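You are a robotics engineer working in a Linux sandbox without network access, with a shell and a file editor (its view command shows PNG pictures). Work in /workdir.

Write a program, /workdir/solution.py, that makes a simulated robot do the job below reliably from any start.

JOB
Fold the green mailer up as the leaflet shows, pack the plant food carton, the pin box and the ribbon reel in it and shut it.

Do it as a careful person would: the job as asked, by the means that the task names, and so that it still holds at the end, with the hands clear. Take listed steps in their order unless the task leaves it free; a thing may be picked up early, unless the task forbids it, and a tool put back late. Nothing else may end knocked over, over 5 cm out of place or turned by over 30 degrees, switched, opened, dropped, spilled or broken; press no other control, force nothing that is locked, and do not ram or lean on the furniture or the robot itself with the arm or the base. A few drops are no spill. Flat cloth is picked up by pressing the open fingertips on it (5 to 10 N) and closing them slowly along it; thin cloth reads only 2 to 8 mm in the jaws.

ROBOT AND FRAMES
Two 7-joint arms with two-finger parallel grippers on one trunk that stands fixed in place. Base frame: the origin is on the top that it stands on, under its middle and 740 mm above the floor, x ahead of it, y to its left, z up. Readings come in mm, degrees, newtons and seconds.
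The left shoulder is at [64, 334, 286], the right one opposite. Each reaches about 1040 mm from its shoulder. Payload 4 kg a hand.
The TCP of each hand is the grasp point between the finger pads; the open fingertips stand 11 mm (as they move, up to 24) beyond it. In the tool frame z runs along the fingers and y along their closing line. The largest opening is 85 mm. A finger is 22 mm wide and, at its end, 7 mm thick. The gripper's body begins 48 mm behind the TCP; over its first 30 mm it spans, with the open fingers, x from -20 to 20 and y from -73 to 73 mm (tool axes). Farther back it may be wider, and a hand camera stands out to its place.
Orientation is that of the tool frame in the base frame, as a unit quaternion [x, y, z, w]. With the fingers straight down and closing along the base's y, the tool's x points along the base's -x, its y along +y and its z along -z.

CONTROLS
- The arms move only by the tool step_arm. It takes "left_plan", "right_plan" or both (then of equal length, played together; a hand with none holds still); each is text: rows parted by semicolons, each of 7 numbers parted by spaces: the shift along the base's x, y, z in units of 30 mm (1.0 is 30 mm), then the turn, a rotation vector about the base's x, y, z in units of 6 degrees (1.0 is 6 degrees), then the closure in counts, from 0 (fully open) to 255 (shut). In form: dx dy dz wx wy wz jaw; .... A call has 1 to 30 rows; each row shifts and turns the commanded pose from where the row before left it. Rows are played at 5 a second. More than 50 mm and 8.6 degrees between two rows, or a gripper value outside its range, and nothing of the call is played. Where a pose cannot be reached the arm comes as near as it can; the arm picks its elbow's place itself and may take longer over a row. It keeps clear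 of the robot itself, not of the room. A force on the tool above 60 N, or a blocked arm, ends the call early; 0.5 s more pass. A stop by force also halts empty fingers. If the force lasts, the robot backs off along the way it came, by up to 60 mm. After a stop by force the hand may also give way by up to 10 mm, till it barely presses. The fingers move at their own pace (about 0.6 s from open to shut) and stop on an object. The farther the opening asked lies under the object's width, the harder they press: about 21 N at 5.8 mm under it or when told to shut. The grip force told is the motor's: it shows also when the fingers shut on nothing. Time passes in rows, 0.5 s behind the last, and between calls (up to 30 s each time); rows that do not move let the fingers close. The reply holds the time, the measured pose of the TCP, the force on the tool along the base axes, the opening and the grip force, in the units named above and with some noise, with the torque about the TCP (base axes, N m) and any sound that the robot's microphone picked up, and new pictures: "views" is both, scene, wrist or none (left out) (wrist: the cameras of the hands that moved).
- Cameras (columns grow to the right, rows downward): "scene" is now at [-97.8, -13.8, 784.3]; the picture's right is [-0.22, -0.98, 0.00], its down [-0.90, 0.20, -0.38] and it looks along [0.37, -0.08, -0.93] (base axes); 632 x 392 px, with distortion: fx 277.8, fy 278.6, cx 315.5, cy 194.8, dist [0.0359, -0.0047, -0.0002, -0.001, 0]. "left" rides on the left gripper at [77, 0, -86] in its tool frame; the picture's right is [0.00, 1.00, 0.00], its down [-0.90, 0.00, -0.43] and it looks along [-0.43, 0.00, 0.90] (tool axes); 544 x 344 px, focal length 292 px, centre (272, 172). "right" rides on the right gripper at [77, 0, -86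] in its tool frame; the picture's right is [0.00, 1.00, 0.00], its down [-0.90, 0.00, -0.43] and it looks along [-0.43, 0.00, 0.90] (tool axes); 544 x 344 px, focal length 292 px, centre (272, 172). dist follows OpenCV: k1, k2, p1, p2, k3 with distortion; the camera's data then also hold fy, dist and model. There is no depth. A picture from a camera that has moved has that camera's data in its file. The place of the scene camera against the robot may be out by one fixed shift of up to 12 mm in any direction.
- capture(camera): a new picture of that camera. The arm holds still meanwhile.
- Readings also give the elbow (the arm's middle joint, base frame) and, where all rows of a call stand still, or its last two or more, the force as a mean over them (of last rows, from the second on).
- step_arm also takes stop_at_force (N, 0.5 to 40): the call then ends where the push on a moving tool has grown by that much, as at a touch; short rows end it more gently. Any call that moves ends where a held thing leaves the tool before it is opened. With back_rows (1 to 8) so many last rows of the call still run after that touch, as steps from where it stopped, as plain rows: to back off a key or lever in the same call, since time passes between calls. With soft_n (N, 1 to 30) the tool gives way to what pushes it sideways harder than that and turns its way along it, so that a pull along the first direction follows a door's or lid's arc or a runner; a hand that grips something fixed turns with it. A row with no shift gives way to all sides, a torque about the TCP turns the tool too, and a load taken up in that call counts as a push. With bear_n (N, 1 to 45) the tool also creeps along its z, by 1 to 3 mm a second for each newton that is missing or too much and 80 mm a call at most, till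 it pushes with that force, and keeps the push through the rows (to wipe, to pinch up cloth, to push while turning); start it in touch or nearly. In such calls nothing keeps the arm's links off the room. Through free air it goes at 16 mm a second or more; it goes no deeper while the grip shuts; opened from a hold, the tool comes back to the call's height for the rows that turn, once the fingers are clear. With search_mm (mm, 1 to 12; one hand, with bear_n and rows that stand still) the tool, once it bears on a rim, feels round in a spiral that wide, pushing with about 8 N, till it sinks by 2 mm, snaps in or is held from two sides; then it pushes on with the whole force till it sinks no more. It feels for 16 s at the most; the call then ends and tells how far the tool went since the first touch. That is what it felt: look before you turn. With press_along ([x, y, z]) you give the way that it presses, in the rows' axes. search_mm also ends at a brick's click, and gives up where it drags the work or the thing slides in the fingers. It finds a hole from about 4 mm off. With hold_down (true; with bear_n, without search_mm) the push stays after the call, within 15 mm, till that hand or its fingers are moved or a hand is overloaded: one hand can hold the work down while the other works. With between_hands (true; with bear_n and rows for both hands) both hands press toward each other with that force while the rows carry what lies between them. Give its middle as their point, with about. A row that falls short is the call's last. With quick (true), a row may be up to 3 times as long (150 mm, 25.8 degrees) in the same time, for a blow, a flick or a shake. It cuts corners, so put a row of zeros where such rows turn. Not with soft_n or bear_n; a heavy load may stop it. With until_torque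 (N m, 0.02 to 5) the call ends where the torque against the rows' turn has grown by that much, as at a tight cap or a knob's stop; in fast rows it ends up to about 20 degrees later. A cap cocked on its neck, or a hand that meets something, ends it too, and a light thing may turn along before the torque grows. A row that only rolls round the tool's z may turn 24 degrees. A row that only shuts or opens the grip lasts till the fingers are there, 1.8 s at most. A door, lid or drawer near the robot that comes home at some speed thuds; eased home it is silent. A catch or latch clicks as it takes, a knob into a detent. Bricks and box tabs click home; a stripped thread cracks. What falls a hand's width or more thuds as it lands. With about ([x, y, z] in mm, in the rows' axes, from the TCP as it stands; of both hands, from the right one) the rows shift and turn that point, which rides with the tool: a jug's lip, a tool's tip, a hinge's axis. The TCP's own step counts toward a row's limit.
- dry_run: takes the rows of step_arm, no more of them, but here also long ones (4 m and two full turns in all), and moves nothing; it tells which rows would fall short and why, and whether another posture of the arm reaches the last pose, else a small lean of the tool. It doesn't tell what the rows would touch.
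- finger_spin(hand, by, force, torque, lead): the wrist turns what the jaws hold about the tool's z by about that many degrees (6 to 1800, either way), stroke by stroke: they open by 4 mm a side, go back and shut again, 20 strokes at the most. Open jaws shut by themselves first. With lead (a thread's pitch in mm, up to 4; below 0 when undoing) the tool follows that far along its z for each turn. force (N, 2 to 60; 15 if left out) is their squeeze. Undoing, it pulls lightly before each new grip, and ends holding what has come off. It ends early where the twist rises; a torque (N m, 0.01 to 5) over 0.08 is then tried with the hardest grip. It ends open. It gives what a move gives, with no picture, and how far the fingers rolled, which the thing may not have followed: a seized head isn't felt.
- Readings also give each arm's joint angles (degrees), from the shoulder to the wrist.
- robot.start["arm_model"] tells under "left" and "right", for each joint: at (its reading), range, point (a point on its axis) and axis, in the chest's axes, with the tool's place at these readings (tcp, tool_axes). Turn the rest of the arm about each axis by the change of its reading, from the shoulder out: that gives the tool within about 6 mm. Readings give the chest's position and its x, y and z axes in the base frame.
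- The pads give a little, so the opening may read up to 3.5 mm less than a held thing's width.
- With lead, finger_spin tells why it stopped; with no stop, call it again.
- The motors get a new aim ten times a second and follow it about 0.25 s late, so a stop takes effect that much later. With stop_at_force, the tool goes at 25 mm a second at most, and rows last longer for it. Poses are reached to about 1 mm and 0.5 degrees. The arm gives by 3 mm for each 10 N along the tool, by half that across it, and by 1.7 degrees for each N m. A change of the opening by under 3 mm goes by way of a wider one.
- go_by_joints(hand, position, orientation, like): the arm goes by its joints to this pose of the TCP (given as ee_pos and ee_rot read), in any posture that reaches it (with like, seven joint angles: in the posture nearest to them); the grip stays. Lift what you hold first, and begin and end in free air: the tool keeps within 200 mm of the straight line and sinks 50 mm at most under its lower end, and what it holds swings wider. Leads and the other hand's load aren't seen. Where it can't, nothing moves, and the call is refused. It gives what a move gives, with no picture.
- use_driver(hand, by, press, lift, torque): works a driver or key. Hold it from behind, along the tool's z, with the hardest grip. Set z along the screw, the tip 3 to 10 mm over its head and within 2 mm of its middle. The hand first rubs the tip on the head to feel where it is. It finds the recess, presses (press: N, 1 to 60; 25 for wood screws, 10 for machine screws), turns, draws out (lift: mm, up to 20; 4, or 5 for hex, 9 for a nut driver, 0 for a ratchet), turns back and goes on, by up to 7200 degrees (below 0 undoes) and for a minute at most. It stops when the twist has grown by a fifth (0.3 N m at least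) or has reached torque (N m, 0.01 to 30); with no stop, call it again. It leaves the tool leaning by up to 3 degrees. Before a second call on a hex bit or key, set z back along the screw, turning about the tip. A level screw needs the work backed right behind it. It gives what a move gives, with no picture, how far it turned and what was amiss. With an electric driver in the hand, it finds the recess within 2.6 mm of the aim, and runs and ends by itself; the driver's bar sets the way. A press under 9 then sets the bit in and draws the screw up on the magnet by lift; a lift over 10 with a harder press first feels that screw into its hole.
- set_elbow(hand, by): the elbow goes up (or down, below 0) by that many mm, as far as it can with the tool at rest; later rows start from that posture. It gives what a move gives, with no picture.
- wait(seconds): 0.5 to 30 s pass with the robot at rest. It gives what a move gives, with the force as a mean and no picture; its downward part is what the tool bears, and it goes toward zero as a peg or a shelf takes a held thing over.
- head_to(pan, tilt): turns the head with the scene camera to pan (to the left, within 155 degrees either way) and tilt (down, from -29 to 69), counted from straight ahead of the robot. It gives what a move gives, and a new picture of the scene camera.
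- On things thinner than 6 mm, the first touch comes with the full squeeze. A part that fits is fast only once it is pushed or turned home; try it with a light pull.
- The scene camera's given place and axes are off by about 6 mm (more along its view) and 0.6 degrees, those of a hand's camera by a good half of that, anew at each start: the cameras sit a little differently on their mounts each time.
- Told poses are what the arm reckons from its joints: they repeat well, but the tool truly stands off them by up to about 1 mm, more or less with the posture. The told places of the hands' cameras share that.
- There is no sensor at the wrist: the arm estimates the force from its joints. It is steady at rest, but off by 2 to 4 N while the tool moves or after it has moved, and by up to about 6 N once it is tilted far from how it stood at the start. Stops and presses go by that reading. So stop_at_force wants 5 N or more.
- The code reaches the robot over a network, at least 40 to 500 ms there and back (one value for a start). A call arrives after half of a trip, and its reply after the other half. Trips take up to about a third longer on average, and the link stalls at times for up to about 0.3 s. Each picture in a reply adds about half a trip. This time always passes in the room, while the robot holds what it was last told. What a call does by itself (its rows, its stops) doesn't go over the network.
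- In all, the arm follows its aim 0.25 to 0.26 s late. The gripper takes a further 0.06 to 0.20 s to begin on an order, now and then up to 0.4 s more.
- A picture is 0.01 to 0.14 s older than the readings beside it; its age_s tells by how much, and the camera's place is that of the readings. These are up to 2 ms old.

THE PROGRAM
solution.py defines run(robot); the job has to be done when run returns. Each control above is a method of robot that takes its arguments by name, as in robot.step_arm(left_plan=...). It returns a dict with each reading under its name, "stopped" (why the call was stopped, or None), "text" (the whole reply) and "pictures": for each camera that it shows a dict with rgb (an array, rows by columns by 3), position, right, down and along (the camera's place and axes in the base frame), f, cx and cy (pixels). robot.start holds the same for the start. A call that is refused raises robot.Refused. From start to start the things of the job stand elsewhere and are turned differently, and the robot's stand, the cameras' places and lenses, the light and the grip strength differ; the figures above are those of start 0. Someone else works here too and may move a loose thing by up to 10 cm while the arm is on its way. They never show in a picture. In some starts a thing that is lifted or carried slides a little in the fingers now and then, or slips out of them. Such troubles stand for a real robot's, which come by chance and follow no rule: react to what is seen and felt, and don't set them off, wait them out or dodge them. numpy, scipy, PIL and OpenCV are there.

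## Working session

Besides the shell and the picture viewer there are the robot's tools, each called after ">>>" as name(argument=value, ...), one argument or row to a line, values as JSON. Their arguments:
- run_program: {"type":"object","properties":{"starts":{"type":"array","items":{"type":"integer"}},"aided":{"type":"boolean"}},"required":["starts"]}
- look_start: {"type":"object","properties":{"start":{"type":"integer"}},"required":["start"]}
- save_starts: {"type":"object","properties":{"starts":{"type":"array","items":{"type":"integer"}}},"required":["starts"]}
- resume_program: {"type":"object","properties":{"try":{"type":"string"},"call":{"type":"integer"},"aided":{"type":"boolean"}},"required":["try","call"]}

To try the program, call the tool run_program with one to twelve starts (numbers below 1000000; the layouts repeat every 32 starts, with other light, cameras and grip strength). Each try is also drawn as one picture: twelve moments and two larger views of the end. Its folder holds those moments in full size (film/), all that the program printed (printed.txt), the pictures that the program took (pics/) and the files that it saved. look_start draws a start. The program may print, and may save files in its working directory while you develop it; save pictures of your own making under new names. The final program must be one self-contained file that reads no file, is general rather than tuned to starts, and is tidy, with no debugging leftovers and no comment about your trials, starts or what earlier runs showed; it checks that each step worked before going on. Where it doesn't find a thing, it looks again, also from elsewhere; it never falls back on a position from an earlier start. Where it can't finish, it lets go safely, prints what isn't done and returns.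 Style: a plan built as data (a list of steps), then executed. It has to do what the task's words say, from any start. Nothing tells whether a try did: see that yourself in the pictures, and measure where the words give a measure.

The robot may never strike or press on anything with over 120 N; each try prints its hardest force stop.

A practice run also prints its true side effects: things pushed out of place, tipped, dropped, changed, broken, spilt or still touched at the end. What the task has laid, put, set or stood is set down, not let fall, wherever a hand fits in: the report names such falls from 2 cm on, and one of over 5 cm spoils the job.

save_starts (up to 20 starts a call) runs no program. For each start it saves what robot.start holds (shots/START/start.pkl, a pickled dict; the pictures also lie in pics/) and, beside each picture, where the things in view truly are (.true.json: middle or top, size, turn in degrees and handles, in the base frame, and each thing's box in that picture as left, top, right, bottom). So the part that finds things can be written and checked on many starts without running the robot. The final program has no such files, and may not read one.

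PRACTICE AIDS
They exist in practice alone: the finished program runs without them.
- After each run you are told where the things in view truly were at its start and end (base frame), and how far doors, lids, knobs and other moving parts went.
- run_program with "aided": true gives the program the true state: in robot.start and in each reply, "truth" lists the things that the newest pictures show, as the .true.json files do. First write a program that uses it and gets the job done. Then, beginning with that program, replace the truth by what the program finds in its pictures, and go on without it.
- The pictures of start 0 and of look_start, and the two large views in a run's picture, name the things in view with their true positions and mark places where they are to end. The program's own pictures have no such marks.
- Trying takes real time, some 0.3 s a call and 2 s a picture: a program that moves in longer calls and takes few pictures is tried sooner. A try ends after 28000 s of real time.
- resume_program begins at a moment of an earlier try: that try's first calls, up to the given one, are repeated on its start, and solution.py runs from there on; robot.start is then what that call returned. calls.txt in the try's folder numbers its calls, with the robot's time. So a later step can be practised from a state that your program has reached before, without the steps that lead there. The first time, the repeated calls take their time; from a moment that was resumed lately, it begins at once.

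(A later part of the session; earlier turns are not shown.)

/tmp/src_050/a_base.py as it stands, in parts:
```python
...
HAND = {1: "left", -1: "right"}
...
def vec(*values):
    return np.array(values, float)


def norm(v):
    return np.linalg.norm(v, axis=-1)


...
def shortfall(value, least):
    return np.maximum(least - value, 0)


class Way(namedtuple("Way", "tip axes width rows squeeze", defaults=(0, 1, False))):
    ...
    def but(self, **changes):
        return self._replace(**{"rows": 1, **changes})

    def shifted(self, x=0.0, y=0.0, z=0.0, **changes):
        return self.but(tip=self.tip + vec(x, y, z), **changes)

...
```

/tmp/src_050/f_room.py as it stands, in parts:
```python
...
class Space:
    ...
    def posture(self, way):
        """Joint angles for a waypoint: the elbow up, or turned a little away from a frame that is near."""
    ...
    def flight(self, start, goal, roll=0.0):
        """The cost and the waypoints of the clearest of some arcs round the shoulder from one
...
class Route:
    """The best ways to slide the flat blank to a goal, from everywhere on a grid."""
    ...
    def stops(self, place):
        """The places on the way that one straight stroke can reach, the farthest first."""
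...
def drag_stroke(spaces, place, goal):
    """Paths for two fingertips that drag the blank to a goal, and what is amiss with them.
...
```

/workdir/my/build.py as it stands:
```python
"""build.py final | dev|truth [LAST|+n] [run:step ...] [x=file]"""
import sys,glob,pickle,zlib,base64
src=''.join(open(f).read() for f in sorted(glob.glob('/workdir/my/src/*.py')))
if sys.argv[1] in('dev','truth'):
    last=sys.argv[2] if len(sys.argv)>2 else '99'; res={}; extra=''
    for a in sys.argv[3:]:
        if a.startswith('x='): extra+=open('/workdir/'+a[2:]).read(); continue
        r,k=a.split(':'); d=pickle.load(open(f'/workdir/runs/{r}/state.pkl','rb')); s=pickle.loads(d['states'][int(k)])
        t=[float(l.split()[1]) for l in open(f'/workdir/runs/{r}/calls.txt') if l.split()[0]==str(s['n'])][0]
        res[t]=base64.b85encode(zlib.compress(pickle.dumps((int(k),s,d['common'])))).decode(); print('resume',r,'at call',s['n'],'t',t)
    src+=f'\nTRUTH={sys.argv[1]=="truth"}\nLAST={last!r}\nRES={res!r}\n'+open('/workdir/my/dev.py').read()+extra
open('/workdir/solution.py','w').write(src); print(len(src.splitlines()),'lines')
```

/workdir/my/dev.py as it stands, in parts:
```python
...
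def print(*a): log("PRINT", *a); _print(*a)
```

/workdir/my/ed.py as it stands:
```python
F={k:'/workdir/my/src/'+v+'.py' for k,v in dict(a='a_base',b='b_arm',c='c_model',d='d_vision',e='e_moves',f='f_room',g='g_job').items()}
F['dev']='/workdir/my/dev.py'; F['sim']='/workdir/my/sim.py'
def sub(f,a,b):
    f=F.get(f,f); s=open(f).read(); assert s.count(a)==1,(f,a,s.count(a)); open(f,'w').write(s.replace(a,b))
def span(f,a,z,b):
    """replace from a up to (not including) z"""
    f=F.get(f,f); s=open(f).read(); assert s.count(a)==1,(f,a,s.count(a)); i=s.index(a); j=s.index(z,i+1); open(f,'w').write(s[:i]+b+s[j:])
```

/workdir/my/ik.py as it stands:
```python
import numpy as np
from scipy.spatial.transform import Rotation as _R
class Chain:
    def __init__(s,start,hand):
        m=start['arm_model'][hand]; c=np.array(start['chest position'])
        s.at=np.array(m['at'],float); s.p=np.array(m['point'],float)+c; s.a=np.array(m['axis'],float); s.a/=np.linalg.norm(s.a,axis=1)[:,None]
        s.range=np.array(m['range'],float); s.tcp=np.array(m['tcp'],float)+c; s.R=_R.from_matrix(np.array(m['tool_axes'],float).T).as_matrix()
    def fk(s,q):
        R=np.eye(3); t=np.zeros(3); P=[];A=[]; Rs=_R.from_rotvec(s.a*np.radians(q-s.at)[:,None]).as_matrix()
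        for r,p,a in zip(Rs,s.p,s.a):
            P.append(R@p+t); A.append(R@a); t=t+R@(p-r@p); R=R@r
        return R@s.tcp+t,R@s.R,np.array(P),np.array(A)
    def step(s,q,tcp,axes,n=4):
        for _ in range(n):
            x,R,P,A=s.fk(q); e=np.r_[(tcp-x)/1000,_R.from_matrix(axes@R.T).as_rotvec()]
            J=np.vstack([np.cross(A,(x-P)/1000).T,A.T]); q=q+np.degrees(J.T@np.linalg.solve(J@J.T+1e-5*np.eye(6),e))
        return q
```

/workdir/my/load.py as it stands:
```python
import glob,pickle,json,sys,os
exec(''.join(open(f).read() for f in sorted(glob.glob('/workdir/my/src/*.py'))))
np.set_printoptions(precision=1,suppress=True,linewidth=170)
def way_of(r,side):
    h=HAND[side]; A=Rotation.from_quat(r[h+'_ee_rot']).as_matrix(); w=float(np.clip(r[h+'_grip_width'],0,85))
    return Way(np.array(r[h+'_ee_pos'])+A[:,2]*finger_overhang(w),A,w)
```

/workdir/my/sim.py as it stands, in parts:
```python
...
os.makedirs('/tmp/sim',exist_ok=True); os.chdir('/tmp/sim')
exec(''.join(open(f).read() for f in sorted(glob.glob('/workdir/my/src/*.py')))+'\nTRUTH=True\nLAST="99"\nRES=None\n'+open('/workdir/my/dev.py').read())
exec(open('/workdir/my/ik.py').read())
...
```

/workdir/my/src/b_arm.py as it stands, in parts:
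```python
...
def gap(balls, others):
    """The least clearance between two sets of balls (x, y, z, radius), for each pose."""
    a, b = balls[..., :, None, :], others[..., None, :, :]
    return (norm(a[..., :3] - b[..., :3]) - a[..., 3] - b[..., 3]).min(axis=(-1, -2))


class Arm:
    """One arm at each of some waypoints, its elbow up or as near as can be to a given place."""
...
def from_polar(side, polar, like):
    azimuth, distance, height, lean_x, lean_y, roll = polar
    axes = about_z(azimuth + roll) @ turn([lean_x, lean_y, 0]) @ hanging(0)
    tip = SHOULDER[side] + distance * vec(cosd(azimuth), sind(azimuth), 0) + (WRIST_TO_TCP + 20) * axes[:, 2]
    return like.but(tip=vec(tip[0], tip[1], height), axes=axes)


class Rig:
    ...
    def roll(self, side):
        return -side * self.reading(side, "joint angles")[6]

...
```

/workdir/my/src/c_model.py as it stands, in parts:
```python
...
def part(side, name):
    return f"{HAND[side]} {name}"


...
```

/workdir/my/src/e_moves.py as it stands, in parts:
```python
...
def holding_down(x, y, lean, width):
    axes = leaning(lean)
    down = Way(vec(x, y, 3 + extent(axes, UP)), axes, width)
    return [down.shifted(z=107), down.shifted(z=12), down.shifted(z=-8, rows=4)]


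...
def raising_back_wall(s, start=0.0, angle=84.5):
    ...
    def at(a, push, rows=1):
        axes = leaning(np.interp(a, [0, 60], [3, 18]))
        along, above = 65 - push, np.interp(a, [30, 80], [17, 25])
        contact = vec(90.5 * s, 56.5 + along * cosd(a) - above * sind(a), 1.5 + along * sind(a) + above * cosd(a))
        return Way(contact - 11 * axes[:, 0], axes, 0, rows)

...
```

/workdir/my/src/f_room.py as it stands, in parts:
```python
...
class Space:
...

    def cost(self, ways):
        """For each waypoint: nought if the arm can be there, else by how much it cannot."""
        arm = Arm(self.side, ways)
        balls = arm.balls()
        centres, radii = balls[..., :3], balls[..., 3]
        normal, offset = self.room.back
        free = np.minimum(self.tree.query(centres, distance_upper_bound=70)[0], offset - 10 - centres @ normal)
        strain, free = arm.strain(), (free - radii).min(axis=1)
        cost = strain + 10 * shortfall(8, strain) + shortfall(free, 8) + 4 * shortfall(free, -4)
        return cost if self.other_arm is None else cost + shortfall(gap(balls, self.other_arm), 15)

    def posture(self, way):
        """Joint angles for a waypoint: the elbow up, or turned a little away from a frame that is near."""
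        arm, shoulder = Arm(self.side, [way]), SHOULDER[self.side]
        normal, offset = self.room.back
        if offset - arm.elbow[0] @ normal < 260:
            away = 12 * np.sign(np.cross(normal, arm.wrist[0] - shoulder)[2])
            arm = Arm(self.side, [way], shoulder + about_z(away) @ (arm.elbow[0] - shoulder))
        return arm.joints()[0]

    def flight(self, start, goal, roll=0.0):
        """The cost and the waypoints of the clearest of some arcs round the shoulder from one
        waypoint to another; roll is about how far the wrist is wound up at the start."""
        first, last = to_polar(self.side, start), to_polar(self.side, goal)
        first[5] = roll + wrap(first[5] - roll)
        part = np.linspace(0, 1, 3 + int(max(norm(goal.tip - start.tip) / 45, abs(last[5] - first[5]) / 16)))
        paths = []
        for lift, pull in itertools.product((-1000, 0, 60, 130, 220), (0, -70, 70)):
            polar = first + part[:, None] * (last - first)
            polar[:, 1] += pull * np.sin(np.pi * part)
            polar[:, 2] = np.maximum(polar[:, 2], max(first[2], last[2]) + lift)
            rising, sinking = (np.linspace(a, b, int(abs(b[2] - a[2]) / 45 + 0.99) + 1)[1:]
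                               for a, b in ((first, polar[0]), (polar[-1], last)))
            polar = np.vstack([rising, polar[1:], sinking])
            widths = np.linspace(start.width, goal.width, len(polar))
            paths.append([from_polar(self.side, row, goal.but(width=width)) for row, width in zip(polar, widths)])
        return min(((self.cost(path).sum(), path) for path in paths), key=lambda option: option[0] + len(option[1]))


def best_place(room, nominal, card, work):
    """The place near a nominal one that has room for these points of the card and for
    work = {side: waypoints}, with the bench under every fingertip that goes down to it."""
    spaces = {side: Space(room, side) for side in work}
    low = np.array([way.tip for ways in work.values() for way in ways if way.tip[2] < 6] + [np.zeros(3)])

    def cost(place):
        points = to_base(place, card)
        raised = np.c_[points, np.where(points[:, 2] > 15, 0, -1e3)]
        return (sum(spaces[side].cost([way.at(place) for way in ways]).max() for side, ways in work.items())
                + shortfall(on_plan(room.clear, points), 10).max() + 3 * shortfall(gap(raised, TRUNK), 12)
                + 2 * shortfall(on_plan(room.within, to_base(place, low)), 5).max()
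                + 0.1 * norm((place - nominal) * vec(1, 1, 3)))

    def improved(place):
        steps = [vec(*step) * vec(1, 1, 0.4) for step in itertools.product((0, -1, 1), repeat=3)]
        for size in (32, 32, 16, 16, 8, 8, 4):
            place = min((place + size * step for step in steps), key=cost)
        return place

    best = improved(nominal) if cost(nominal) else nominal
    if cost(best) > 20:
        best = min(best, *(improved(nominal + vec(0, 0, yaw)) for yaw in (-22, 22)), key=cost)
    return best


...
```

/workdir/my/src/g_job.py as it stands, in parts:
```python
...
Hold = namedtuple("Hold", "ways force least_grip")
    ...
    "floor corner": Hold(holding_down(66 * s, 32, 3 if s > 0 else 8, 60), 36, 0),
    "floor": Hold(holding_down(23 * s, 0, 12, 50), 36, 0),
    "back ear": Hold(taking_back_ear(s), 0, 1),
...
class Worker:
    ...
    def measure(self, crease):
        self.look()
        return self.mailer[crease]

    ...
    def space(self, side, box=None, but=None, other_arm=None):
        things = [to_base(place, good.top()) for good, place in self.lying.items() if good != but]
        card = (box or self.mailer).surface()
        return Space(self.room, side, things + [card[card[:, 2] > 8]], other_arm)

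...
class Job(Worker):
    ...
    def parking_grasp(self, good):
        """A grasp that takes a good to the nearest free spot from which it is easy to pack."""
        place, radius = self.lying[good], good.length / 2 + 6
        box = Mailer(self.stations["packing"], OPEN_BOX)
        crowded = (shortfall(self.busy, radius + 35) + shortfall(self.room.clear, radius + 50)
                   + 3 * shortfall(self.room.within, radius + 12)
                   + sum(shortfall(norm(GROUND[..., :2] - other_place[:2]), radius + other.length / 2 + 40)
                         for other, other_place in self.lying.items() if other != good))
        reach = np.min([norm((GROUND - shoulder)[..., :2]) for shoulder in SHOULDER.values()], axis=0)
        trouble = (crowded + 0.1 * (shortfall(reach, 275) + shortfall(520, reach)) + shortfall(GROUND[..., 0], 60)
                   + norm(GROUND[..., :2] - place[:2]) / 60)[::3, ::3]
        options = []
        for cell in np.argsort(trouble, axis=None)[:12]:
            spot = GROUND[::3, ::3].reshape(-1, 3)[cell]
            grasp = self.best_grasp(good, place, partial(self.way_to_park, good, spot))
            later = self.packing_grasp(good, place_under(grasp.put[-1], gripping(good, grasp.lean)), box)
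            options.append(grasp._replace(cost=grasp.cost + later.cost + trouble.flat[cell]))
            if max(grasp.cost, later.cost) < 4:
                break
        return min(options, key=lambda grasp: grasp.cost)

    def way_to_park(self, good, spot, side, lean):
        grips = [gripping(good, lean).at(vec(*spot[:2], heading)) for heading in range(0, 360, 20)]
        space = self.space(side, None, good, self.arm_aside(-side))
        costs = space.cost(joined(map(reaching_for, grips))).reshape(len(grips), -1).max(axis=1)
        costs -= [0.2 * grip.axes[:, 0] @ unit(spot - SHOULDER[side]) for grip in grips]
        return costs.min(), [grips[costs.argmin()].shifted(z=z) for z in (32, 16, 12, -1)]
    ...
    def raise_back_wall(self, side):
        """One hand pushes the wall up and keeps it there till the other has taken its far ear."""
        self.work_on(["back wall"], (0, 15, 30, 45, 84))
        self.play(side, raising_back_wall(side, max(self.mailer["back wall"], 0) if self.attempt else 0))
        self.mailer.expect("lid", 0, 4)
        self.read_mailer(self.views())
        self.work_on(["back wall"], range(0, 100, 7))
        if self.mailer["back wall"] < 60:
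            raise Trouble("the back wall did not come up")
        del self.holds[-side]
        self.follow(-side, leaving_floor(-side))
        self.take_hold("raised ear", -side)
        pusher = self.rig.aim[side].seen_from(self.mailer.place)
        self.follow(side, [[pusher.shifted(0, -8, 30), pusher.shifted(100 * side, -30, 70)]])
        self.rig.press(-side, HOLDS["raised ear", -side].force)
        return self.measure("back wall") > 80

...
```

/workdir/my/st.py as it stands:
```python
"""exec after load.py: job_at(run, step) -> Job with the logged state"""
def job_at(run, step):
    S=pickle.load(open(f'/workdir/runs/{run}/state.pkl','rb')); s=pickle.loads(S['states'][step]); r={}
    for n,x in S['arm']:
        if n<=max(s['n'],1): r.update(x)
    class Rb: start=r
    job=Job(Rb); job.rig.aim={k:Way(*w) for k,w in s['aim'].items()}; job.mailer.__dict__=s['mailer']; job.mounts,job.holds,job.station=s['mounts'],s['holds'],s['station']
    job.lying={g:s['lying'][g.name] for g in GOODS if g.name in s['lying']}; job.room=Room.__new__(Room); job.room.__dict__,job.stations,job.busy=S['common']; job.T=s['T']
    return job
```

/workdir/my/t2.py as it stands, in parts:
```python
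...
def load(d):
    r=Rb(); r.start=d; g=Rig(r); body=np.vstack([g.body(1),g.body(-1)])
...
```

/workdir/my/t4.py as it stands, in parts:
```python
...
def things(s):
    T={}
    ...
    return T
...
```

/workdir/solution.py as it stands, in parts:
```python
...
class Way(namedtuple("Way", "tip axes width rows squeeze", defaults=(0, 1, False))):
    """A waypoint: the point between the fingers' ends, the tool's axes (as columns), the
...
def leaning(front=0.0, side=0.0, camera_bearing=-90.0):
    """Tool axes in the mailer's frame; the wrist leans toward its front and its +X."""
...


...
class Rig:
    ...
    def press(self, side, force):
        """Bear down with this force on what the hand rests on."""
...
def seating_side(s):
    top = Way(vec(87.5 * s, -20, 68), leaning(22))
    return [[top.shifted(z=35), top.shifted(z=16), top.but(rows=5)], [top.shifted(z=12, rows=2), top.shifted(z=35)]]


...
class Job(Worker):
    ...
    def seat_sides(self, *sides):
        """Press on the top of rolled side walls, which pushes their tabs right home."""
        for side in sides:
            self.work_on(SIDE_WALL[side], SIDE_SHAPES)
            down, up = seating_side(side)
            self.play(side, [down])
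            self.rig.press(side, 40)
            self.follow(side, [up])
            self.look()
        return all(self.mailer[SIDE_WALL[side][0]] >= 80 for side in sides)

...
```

```bash
cd /workdir && sed -n 70,120p runs/051_start26/log.txt | cut -c1-200
```

```text
== 3 fold the front wall up (call 70, cpu 20)
71 t161 ode/keep_hold/take_hold/travel/fly | l (66,33,110) F(1,0,0) w60 >   
72 t166 main/_run_code/keep_hold/take_hold | l (66,32,15) F(1,0,1) w60 >   
73 t167 main/_run_code/keep_hold/take_hold | l (65,32,3) F(3,0,17) w62 >   
74 t168 _as_main/_run_code/keep_hold/press | l (65,32,2) F(4,1,27) w63 >   
75 t170 _as_main/_run_code/keep_hold/press | l (64,32,2) F(5,2,34) w63 >   
76 t172 ld_front_wall/bend/lift/travel/fly | (l F(5,2,34)) | r (-22,-144,100) F(2,2,2) w0 >   
77 t175 run_code/fold_front_wall/bend/lift | (l F(5,2,34)) | r (-22,-136,-1) F(-2,-3,1) w0 >   
78 t177 run_code/fold_front_wall/bend/lift | (l F(5,3,34)) | r (-22,-98,54) F(-1,-5,4) w0 >  FW=63  
79 t182 ain/_run_code/fold_front_wall/bend | (l F(6,3,34)) | r (-66,-22,32) F(-1,-4,14) w0 >  RFE=-14 FW=143 LFE=-14  
80 t189 ain/_run_code/fold_front_wall/bend | (l F(5,3,34)) | r (-66,-19,30) F(-2,-4,8) w0 >  RFE=-26 FW=146 LFE=-26  
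81 t190 ain/_run_code/fold_front_wall/bend | (l F(5,3,34)) | r (-66,-19,30) F(-2,-4,8) w0 >   
82 t192 ain/_run_code/fold_front_wall/bend | (l F(5,3,34)) | r (-71,-85,91) F(-1,0,-1) w0 >  RFE=-11 LFE=-11 FW=86  
83 t194 _wall/bend/measure/look/travel/fly | (l F(5,3,34)) | r (-135,-44,215) F(3,1,2) w85 >   
  FIT 0.95 (197,-81,100) err[-0.6, -1.3, -0.5] 
== 4 fold the first front ear in (call 86, cpu 21)
87 t196 run_code/fold_front_ear/travel/fly | r (-132,-115,113) F(1,1,2) w0 >  @gre=198,-81,2,101,0 stopped in row 5 (right hand): the force on the tool passed its limit at 60 N (the readings are from 
PRINT fold the first front ear in: stopped in row 5 (right hand): the force on the tool passed its limit at 60 N (the readings are from after the stop); the commanded pose is now the measured one
88 t198 n_module_as_main/_run_code/recover | r (-132,-120,142) F(-1,1,-3) w10 (10.0 g0) >   
89 t199 _as_main/_run_code/look/travel/fly | r (-134,-45,215) F(0,-2,0) w85 >   
  FIT 0.95 (197,-81,101) err[-0.6, -0.9, -0.5] 
93 t201 _as_main/_run_code/keep_hold/press | l (62,30,3) F(0,1,13) w61 >   
94 t203 _as_main/_run_code/keep_hold/press | l (62,30,2) F(3,1,24) w63 >   
95 t204 _as_main/_run_code/keep_hold/press | l (62,30,2) F(3,2,35) w64 >   
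96 t206 run_code/fold_front_ear/travel/fly | (l F(3,2,35)) | r (-131,-128,109) F(0,2,16) w0 >   
97 t207 e_as_main/_run_code/fold_front_ear | r (-130,-147,99) F(1,1,-1) w6 >  stopped in row 4 (right hand): the force on the tool passed its limit at 100 N (the readings are from after the stop); the
PRINT fold the first front ear in: stopped in row 4 (right hand): the force on the tool passed its limit at 100 N (the readings are from after the stop); the commanded pose is now the measured one
98 t209 n_module_as_main/_run_code/recover | r (-129,-144,144) F(0,1,1) w16 >   
99 t211 _as_main/_run_code/look/travel/fly | r (-135,-43,216) F(0,-1,1) w85 >   
  FIT 0.95 (197,-80,101) err[-0.8, -0.4, -0.4] 
103 t213 _as_main/_run_code/keep_hold/press | l (59,30,2) F(1,0,13) w61 >   
104 t214 _as_main/_run_code/keep_hold/press | l (59,30,2) F(3,2,25) w62 >   
105 t216 _as_main/_run_code/keep_hold/press | l (59,30,2) F(5,1,35) w63 >   
106 t218 run_code/fold_front_ear/travel/fly | (l F(5,0,34)) | r (-131,-128,110) F(-2,-1,19) w0 >   
107 t219 e_as_main/_run_code/fold_front_ear | r (-131,-143,102) F(1,1,2) w4 >  stopped in row 4 (right hand): the force on the tool passed its limit at 72 N (the readings are from after the stop); the
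PRINT fold the first front ear in: stopped in row 4 (right hand): the force on the tool passed its limit at 72 N (the readings are from after the stop); the commanded pose is now the measured one
108 t221 n_module_as_main/_run_code/recover | r (-130,-143,143) F(-1,1,-1) w14 >   
109 t222 _as_main/_run_code/look/travel/fly | r (-135,-43,214) F(-1,2,0) w85 >   
  FIT 0.94 (197,-80,101) err[-0.7, -0.4, -0.4] 
113 t224 _as_main/_run_code/keep_hold/press | l (57,30,2) F(2,1,13) w62 >   
114 t226 _as_main/_run_code/keep_hold/press | l (57,30,2) F(3,2,24) w62 >   
115 t226 _as_main/_run_code/keep_hold/press | l (57,30,2) F(4,1,33) w64 >   
116 t228 run_code/fold_front_ear/travel/fly | (l F(4,1,34)) | r (-131,-121,102) F(0,1,0) w0 >   
117 t231 e_as_main/_run_code/fold_front_ear | (l F(4,0,34)) | r (-128,-38,35) F(0,-1,0) w0 >  RFE=45 FW=89  
118 t237 e_as_main/_run_code/fold_front_ear | (l F(4,0,34)) | r (-61,-43,35) F(0,2,0) w0 >  RFE=159 FW=70  
119 t239 e_as_main/_run_code/fold_front_ear | (l F(4,0,33)) | r (-105,-29,110) F(0,2,-1) w0 >  RFE=91  
120 t240 _front_ear/measure/look/travel/fly | (l F(4,0,33)) | r (-135,-44,215) F(0,2,-2) w85 >   
  FIT 0.93 (198,-80,101) err[0.4, 0.1, -0.5] 
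== 5 crease the first inner wall (call 123, cpu 24)
124 t243 /crease_inner_wall/lift/travel/fly | (l F(4,0,33)) | r (-249,1,105) F(0,0,1) w0 >   
125 t245 /crease_inner_wall/lift/travel/fly | (l F(4,0,33)) | r J (0,-1,0) q(5,20,0,128,3,54,3) like(5,0,2,3) >   
```

```bash
cd /workdir && python3 - <<'E'
import sys; sys.path.insert(0,'/workdir/my')
from ed import *
span('f','    def cost(self, ways):','    def posture(self, way):','''    def cost(self, ways, ease=1.0):
        """For each waypoint: nought if the arm can be there, else by how much it cannot.
        ease weighs the arm's own limits against touching things."""
        arm = Arm(self.side, ways)
        balls = arm.balls()
        centres, radii = balls[..., :3], balls[..., 3]
        normal, offset = self.room.back
        free = np.minimum(self.tree.query(centres, distance_upper_bound=70)[0], offset - 10 - centres @ normal)
        strain, free = arm.strain(), (free - radii).min(axis=1)
        cost = ease * (strain + 10 * shortfall(8, strain)) + shortfall(free, 8) + 4 * shortfall(free, -4)
        return cost if self.other_arm is None else cost + shortfall(gap(balls, self.other_arm), 15)

''')
span('f','        paths = []\n        for lift, pull','\n\ndef best_place','''        options = []
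        for lift, arch, pull in itertools.product((-1000, 0, 60, 130, 220), (0, 120), (0, -70, 70, -140)):
            polar = first + part[:, None] * (last - first)
            polar[:, 2] = np.maximum(polar[:, 2], max(first[2], last[2]) + lift)
            polar[:, 1:3] += vec(pull, arch) * np.sin(np.pi * part)[:, None]
            rising, sinking = (np.linspace(a, b, int(abs(b[2] - a[2]) / 45 + 0.99) + 1)[1:]
                               for a, b in ((first, polar[0]), (polar[-1], last)))
            polar = np.vstack([rising, polar[1:], sinking])
            widths = np.linspace(start.width, goal.width, len(polar))
            path = [from_polar(self.side, row, goal.but(width=width)) for row, width in zip(polar, widths)]
            options.append((self.cost(path, 0.25).sum(), path))
            if options[-1][0] == 0:
                break
        return min(options, key=lambda option: option[0] + norm(np.diff([way.tip for way in option[1]], axis=0)).sum() / 45)
''')
sub('e','np.interp(a, [30, 80], [17, 25])','np.interp(a, [20, 80], [12, 25])')
sub('g','"floor": Hold(holding_down(23 * s, 0, 12, 50), 36, 0)','"floor": Hold(holding_down(23 * s, 0, 12, 50), 42, 0)')
sub('g','return self.measure("back wall") > 80','return self.measure("back wall") > 76')
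E
cat > my/t13.py <<'E'
exec(open('/workdir/my/load.py').read()); exec(open('/workdir/my/st.py').read())
job=job_at('051_start26',2)
spaces = {side: job.space(side) for side in HAND}
job.route=Route(job.room,job.stations['middle'])
options=[]
for stop in job.route.stops(job.mailer.place)[::2]:
    amiss, paths = drag_stroke(spaces, job.mailer.place, stop)
    options.append((amiss + 3 * len(options), paths))
    if amiss<4: break
paths=min(options,key=lambda o:o[0])[1]
for side in HAND:
    c,p=spaces[side].flight(job.rig.aim[side],paths[side][0].shifted(z=45),job.rig.roll(side))
    st=Arm(side,p).strain(); print(side,round(c,1),'strain',st.round(),'coll',(spaces[side].cost(p,0)).round()); print(np.array([w.tip for w in p]).round().tolist())
E
python3 my/t13.py; (OMP_NUM_THREADS=1 python3 my/sim.py 26 23 & OMP_NUM_THREADS=1 python3 my/sim.py 21 10; wait)
```

```text
1 0.0 strain [0. 0. 0. 0. 0. 0. 0. 0. 0. 0. 0. 0. 0.] coll [0. 0. 0. 0. 0. 0. 0. 0. 0. 0. 0. 0. 0.]
[[386.0, 195.0, 108.0], [371.0, 190.0, 103.0], [354.0, 183.0, 99.0], [339.0, 173.0, 94.0], [326.0, 157.0, 89.0], [314.0, 134.0, 85.0], [304.0, 101.0, 80.0], [296.0, 58.0, 76.0], [289.0, 5.0, 71.0], [280.0, -59.0, 66.0], [270.0, -133.0, 62.0], [258.0, -215.0, 57.0], [241.0, -304.0, 53.0]]
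-1 0.0 strain [0. 0. 0. 0. 0. 0. 0. 0. 0.] coll [0. 0. 0. 0. 0. 0. 0. 0. 0.]
[[394.0, -456.0, 335.0], [379.0, -462.0, 299.0], [363.0, -467.0, 264.0], [347.0, -472.0, 229.0], [332.0, -476.0, 194.0], [316.0, -480.0, 158.0], [300.0, -484.0, 123.0], [284.0, -487.0, 88.0], [269.0, -490.0, 53.0]]
21 step 24 calls 372 J 21 t 664 cpu 24 parks 1 {'2strainT': 5, '2strain': 3}
26 step 24 calls 391 J 23 t 696 cpu 33 parks 2 {'2strain': 6, '8room': 39, '13room': 73, '14room': 52}
10 step 24 calls 386 J 30 t 674 cpu 22 parks 2 {'2gapT': 5}
23 step 24 calls 370 J 24 t 644 cpu 40 parks 2 {'1room': 72, '1strainT': 6, '1roomT': 73}
```

```bash
cd /workdir && grep -n "seat_sides" runs/051_start19/log.txt | cut -c1-220; echo; grep -h "seat_sides" runs/051_start2/log.txt runs/051_start25/log.txt | grep -v fly | cut -c1-200
```

```text
167:185 t302 de/fold_side/seat_sides/travel/fly | l (86,-20,103) F(2,-1,1) w0 | (r F(-8,1,35)) >  [89.6 85.3 94.1 tabX 85.5 z 3.1]  
168:186 t304 ain/_run_code/fold_side/seat_sides | l (85,-21,74) F(0,0,11) w0 | (r F(-8,1,34)) >  [90.2 85.3 94.1 tabX 85.5 z 3.1]  
169:187 t305 un_code/fold_side/seat_sides/press | l (85,-21,73) F(2,1,19) w0 | (r F(-8,1,34)) >  [90.4 88.0 92.4 tabX 86.7 z 2.7]  
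170:188 t306 un_code/fold_side/seat_sides/press | l (84,-21,72) F(3,2,26) w0 | (r F(-8,1,34)) >  [90.4 94.0 86.3 tabX 86.6 z 2.0]  
171:189 t307 un_code/fold_side/seat_sides/press | l (79,-21,68) F(0,1,4) w12 (12.1 g2) >  [89.6 93.6 85.8 tabX 85.5 z 2.1] stopped in row 2 (left hand): the force on the tool passed its limit at 60 N (the readings are fr
178:197 t315 de/fold_side/seat_sides/travel/fly | l (88,-21,102) F(1,0,0) w0 | (r F(-2,0,28)) >  [89.6 93.3 86.1 tabX 85.5 z 2.2]  
179:198 t317 ain/_run_code/fold_side/seat_sides | l (87,-20,74) F(2,2,12) w0 | (r F(-2,0,28)) >  [90.3 93.3 86.1 tabX 85.5 z 2.1]  
180:199 t318 un_code/fold_side/seat_sides/press | l (87,-20,74) F(5,3,22) w0 | (r F(-2,0,27)) >  [90.4 94.0 86.1 tabX 86.3 z 2.0]  
181:200 t319 un_code/fold_side/seat_sides/press | l (87,-20,74) F(8,5,32) w0 | (r F(-2,0,27)) >  [90.4 94.0 86.0 tabX 86.2 z 2.0]  
182:201 t320 un_code/fold_side/seat_sides/press | l (87,-20,73) F(9,6,37) w0 | (r F(-2,0,27)) >  [90.4 94.1 86.0 tabX 86.3 z 2.0]  
183:202 t321 ain/_run_code/fold_side/seat_sides | l (88,-20,103) F(1,0,0) w0 | (r F(-2,0,27)) >  [89.6 93.3 86.1 tabX 85.5 z 2.2]  
184:203 t322 ld_side/seat_sides/look/travel/fly | l (136,-45,215) F(1,1,0) w85 | (r F(-2,0,26)) >  [89.6 93.3 86.1 tabX 85.5 z 2.2]  
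214:239 t377 de/fold_side/seat_sides/travel/fly | (l F(1,1,10)) | r (-87,-20,103) F(-1,2,-1) w0 >  [89.6 86.8 92.6 tabX 85.5 z 2.9]  
215:240 t378 ain/_run_code/fold_side/seat_sides | (l F(1,1,8)) | r (-87,-20,75) F(-1,3,16) w0 >  [90.4 86.8 92.6 tabX 85.5 z 2.8]  
216:241 t380 un_code/fold_side/seat_sides/press | (l F(1,1,8)) | r (-87,-20,74) F(-1,4,29) w0 >  [90.4 90.9 89.5 tabX 86.7 z 2.3]  
217:242 t380 un_code/fold_side/seat_sides/press | r (-86,-20,74) F(-3,5,41) w0 >  [90.4 91.8 88.6 tabX 86.7 z 2.2]  
218:243 t382 ain/_run_code/fold_side/seat_sides | (l F(1,1,10)) | r (-87,-20,103) F(1,-1,-3) w0 >  [89.6 90.8 88.6 tabX 85.5 z 2.5]  
219:244 t383 ld_side/seat_sides/look/travel/fly | (l F(1,1,10)) | r (-135,-45,215) F(1,2,-2) w85 >  [89.6 90.8 88.6 tabX 85.5 z 2.5]  
321:355 t570 in/_run_code/seat_sides/travel/fly | l (87,-20,103) F(1,0,0) w0 >  [89.6 89.0 90.4 tabX 85.5 z 2.7]  
322:356 t572 odule_as_main/_run_code/seat_sides | l (87,-21,74) F(1,-1,16) w0 >  [90.1 89.5 90.4 tabX 86.1 z 2.5]  
323:357 t573 as_main/_run_code/seat_sides/press | l (86,-21,73) F(0,0,25) w0 >  [89.7 90.3 90.0 tabX 86.6 z 2.5]  
324:358 t574 as_main/_run_code/seat_sides/press | l (86,-21,72) F(0,2,37) w0 >  [89.7 91.3 89.1 tabX 86.7 z 2.4]  
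325:359 t575 odule_as_main/_run_code/seat_sides | l (88,-20,103) F(1,-1,1) w0 >  [89.6 90.4 89.0 tabX 85.5 z 2.5]  
326:360 t576 un_code/seat_sides/look/travel/fly | l (136,-45,215) F(1,0,0) w85 >  [89.6 90.4 89.0 tabX 85.5 z 2.5]  
328:364 t578 in/_run_code/seat_sides/travel/fly | r (-88,-20,102) F(-2,0,-2) w0 >  [89.6 89.2 90.2 tabX 85.5 z 2.7]  
329:365 t580 odule_as_main/_run_code/seat_sides | r (-87,-20,75) F(-1,3,17) w0 >  [90.3 89.2 90.2 tabX 85.5 z 2.6]  
330:366 t581 as_main/_run_code/seat_sides/press | r (-86,-21,75) F(-4,4,29) w0 >  [90.4 90.1 90.2 tabX 86.5 z 2.4]  
331:367 t582 as_main/_run_code/seat_sides/press | r (-87,-21,74) F(-5,5,37) w0 >  [90.4 90.4 90.0 tabX 86.7 z 2.4]  
332:368 t583 odule_as_main/_run_code/seat_sides | r (-88,-21,104) F(0,0,-4) w0 >  [89.6 89.4 90.0 tabX 85.5 z 2.6]  
333:369 t585 un_code/seat_sides/look/travel/fly | r (-136,-45,215) F(0,2,0) w85 >  [89.6 89.4 90.0 tabX 85.5 z 2.6]  

205 t373 ain/_run_code/fold_side/seat_sides | l (86,-20,74) F(0,1,13) w0 | (r F(-4,1,32)) >  [89.7 80.2 99.2 tabX 85.6 z 3.7]  
206 t374 un_code/fold_side/seat_sides/press | l (85,-20,73) F(1,2,20) w0 | (r F(-4,1,28)) >  [90.4 85.9 94.5 tabX 86.7 z 3.0]  
207 t375 un_code/fold_side/seat_sides/press | l (85,-20,72) F(1,4,28) w0 | (r F(-4,2,28)) >  [90.4 94.0 86.3 tabX 86.6 z 2.0]  
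208 t376 un_code/fold_side/seat_sides/press | l (82,-22,68) F(-4,2,26) w0 | (r F(-1,-1,32)) >  [89.5 95.0 84.4 tabX 85.5 z 2.0]  
209 t378 ain/_run_code/fold_side/seat_sides | l (88,-20,102) F(-1,-1,-1) w0 | (r F(0,2,27)) >  [89.6 94.6 84.7 tabX 85.4 z 2.0]  
250 t450 ain/_run_code/fold_side/seat_sides | (l F(-1,0,8)) | r (-86,-20,75) F(-2,2,16) w0 >  [90.4 86.3 93.1 tabX 85.5 z 2.9]  
251 t452 un_code/fold_side/seat_sides/press | (l F(-1,-1,12)) | r (-86,-20,74) F(-3,4,28) w0 >  [90.4 90.6 89.7 tabX 86.6 z 2.4]  
252 t453 un_code/fold_side/seat_sides/press | (l F(0,0,10)) | r (-86,-20,74) F(-3,3,37) w0 >  [90.4 92.3 88.0 tabX 86.6 z 2.2]  
253 t454 ain/_run_code/fold_side/seat_sides | (l F(0,-2,11)) | r (-88,-20,103) F(0,0,-2) w0 >  [89.6 91.4 88.0 tabX 85.5 z 2.4]  
350 t630 odule_as_main/_run_code/seat_sides | l (86,-20,73) F(-2,1,14) w0 >  [89.6 90.2 89.3 tabX 85.6 z 2.5]  
351 t632 as_main/_run_code/seat_sides/press | l (86,-20,72) F(-2,3,24) w0 >  [89.6 90.8 89.2 tabX 86.2 z 2.5]  
352 t633 as_main/_run_code/seat_sides/press | l (86,-20,72) F(-1,5,36) w0 >  [89.6 91.6 88.8 tabX 86.7 z 2.4]  
353 t634 odule_as_main/_run_code/seat_sides | l (87,-20,103) F(0,-1,-1) w0 >  [89.6 90.9 88.5 tabX 85.5 z 2.4]  
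359 t641 odule_as_main/_run_code/seat_sides | r (-86,-20,75) F(-2,3,18) w0 >  [90.3 89.8 89.6 tabX 85.5 z 2.5]  
360 t642 as_main/_run_code/seat_sides/press | r (-86,-20,75) F(-3,3,28) w0 >  [90.4 90.4 89.6 tabX 86.2 z 2.4]  
361 t644 as_main/_run_code/seat_sides/press | r (-86,-20,74) F(-5,5,40) w0 >  [90.4 90.9 89.5 tabX 86.7 z 2.3]  
362 t645 odule_as_main/_run_code/seat_sides | r (-88,-20,103) F(2,-1,-5) w0 >  [89.6 89.9 89.5 tabX 85.5 z 2.6]  
201 t369 ain/_run_code/fold_side/seat_sides | l (86,-20,75) F(1,2,12) w0 | (r F(-3,2,27)) >  [90.4 85.0 94.4 tabX 85.5 z 3.1]  
202 t370 un_code/fold_side/seat_sides/press | l (86,-20,74) F(3,3,21) w0 | (r F(-3,2,27)) >  [90.4 93.9 86.5 tabX 86.7 z 2.0]  
203 t372 un_code/fold_side/seat_sides/press | l (86,-20,74) F(6,5,30) w0 | (r F(-3,2,28)) >  [90.4 94.0 86.3 tabX 86.6 z 2.0]  
204 t372 un_code/fold_side/seat_sides/press | l (86,-20,74) F(7,6,36) w0 | (r F(-3,2,28)) >  [90.4 94.1 86.3 tabX 86.7 z 2.0]  
205 t374 ain/_run_code/fold_side/seat_sides | l (88,-20,103) F(0,-1,-2) w0 | (r F(-3,2,28)) >  [89.6 93.0 86.4 tabX 85.5 z 2.2]  
245 t443 ain/_run_code/fold_side/seat_sides | (l F(-2,0,8)) | r (-87,-20,75) F(-2,5,16) w0 >  [90.4 90.2 89.2 tabX 85.5 z 2.4]  
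246 t444 un_code/fold_side/seat_sides/press | (l F(-1,1,9)) | r (-87,-20,75) F(-3,6,26) w0 >  [90.4 90.8 89.2 tabX 86.2 z 2.4]  
247 t445 un_code/fold_side/seat_sides/press | (l F(-1,0,7)) | r (-87,-20,75) F(-5,7,38) w0 >  [90.4 91.4 88.9 tabX 86.6 z 2.3]  
248 t447 ain/_run_code/fold_side/seat_sides | (l F(-1,0,9)) | r (-88,-20,103) F(1,2,0) w0 >  [89.6 90.4 89.0 tabX 85.5 z 2.5]  
347 t617 odule_as_main/_run_code/seat_sides | l (87,-20,75) F(-1,1,17) w0 >  [90.1 89.3 90.1 tabX 85.5 z 2.6]  
348 t618 as_main/_run_code/seat_sides/press | l (87,-20,74) F(0,3,29) w0 >  [90.1 90.0 89.9 tabX 86.1 z 2.5]  
349 t620 as_main/_run_code/seat_sides/press | l (86,-20,74) F(1,4,39) w0 >  [90.3 90.8 88.6 tabX 85.5 z 2.4]  
350 t621 odule_as_main/_run_code/seat_sides | l (87,-21,103) F(-1,-1,-2) w0 >  [89.8 90.9 88.5 tabX 85.5 z 2.4]  
356 t627 odule_as_main/_run_code/seat_sides | r (-87,-20,75) F(-4,4,20) w0 >  [90.4 88.9 90.5 tabX 85.5 z 2.6]  
357 t628 as_main/_run_code/seat_sides/press | r (-87,-20,75) F(-4,6,33) w0 >  [90.4 90.2 90.1 tabX 86.5 z 2.4]  
358 t630 as_main/_run_code/seat_sides/press | r (-87,-20,75) F(-4,6,37) w0 >  [90.4 90.5 89.8 tabX 86.5 z 2.4]  
359 t631 odule_as_main/_run_code/seat_sides | r (-88,-20,103) F(1,3,-2) w0 >  [89.6 89.5 89.9 tabX 85.5 z 2.6]  
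```

```bash
cd /workdir && python3 - <<'E'
import sys; sys.path.insert(0,'/workdir/my')
from ed import *
sub('e','top = Way(vec(87.5 * s, -20, 68), leaning(22))','top = Way(vec(89 * s, -20, 68), leaning(22))')
sub('g','self.rig.press(side, 40)','self.rig.press(side, 31)')
E
python3 my/build.py dev && wc -l solution.py
```

```text
2112 lines
2112 solution.py
```

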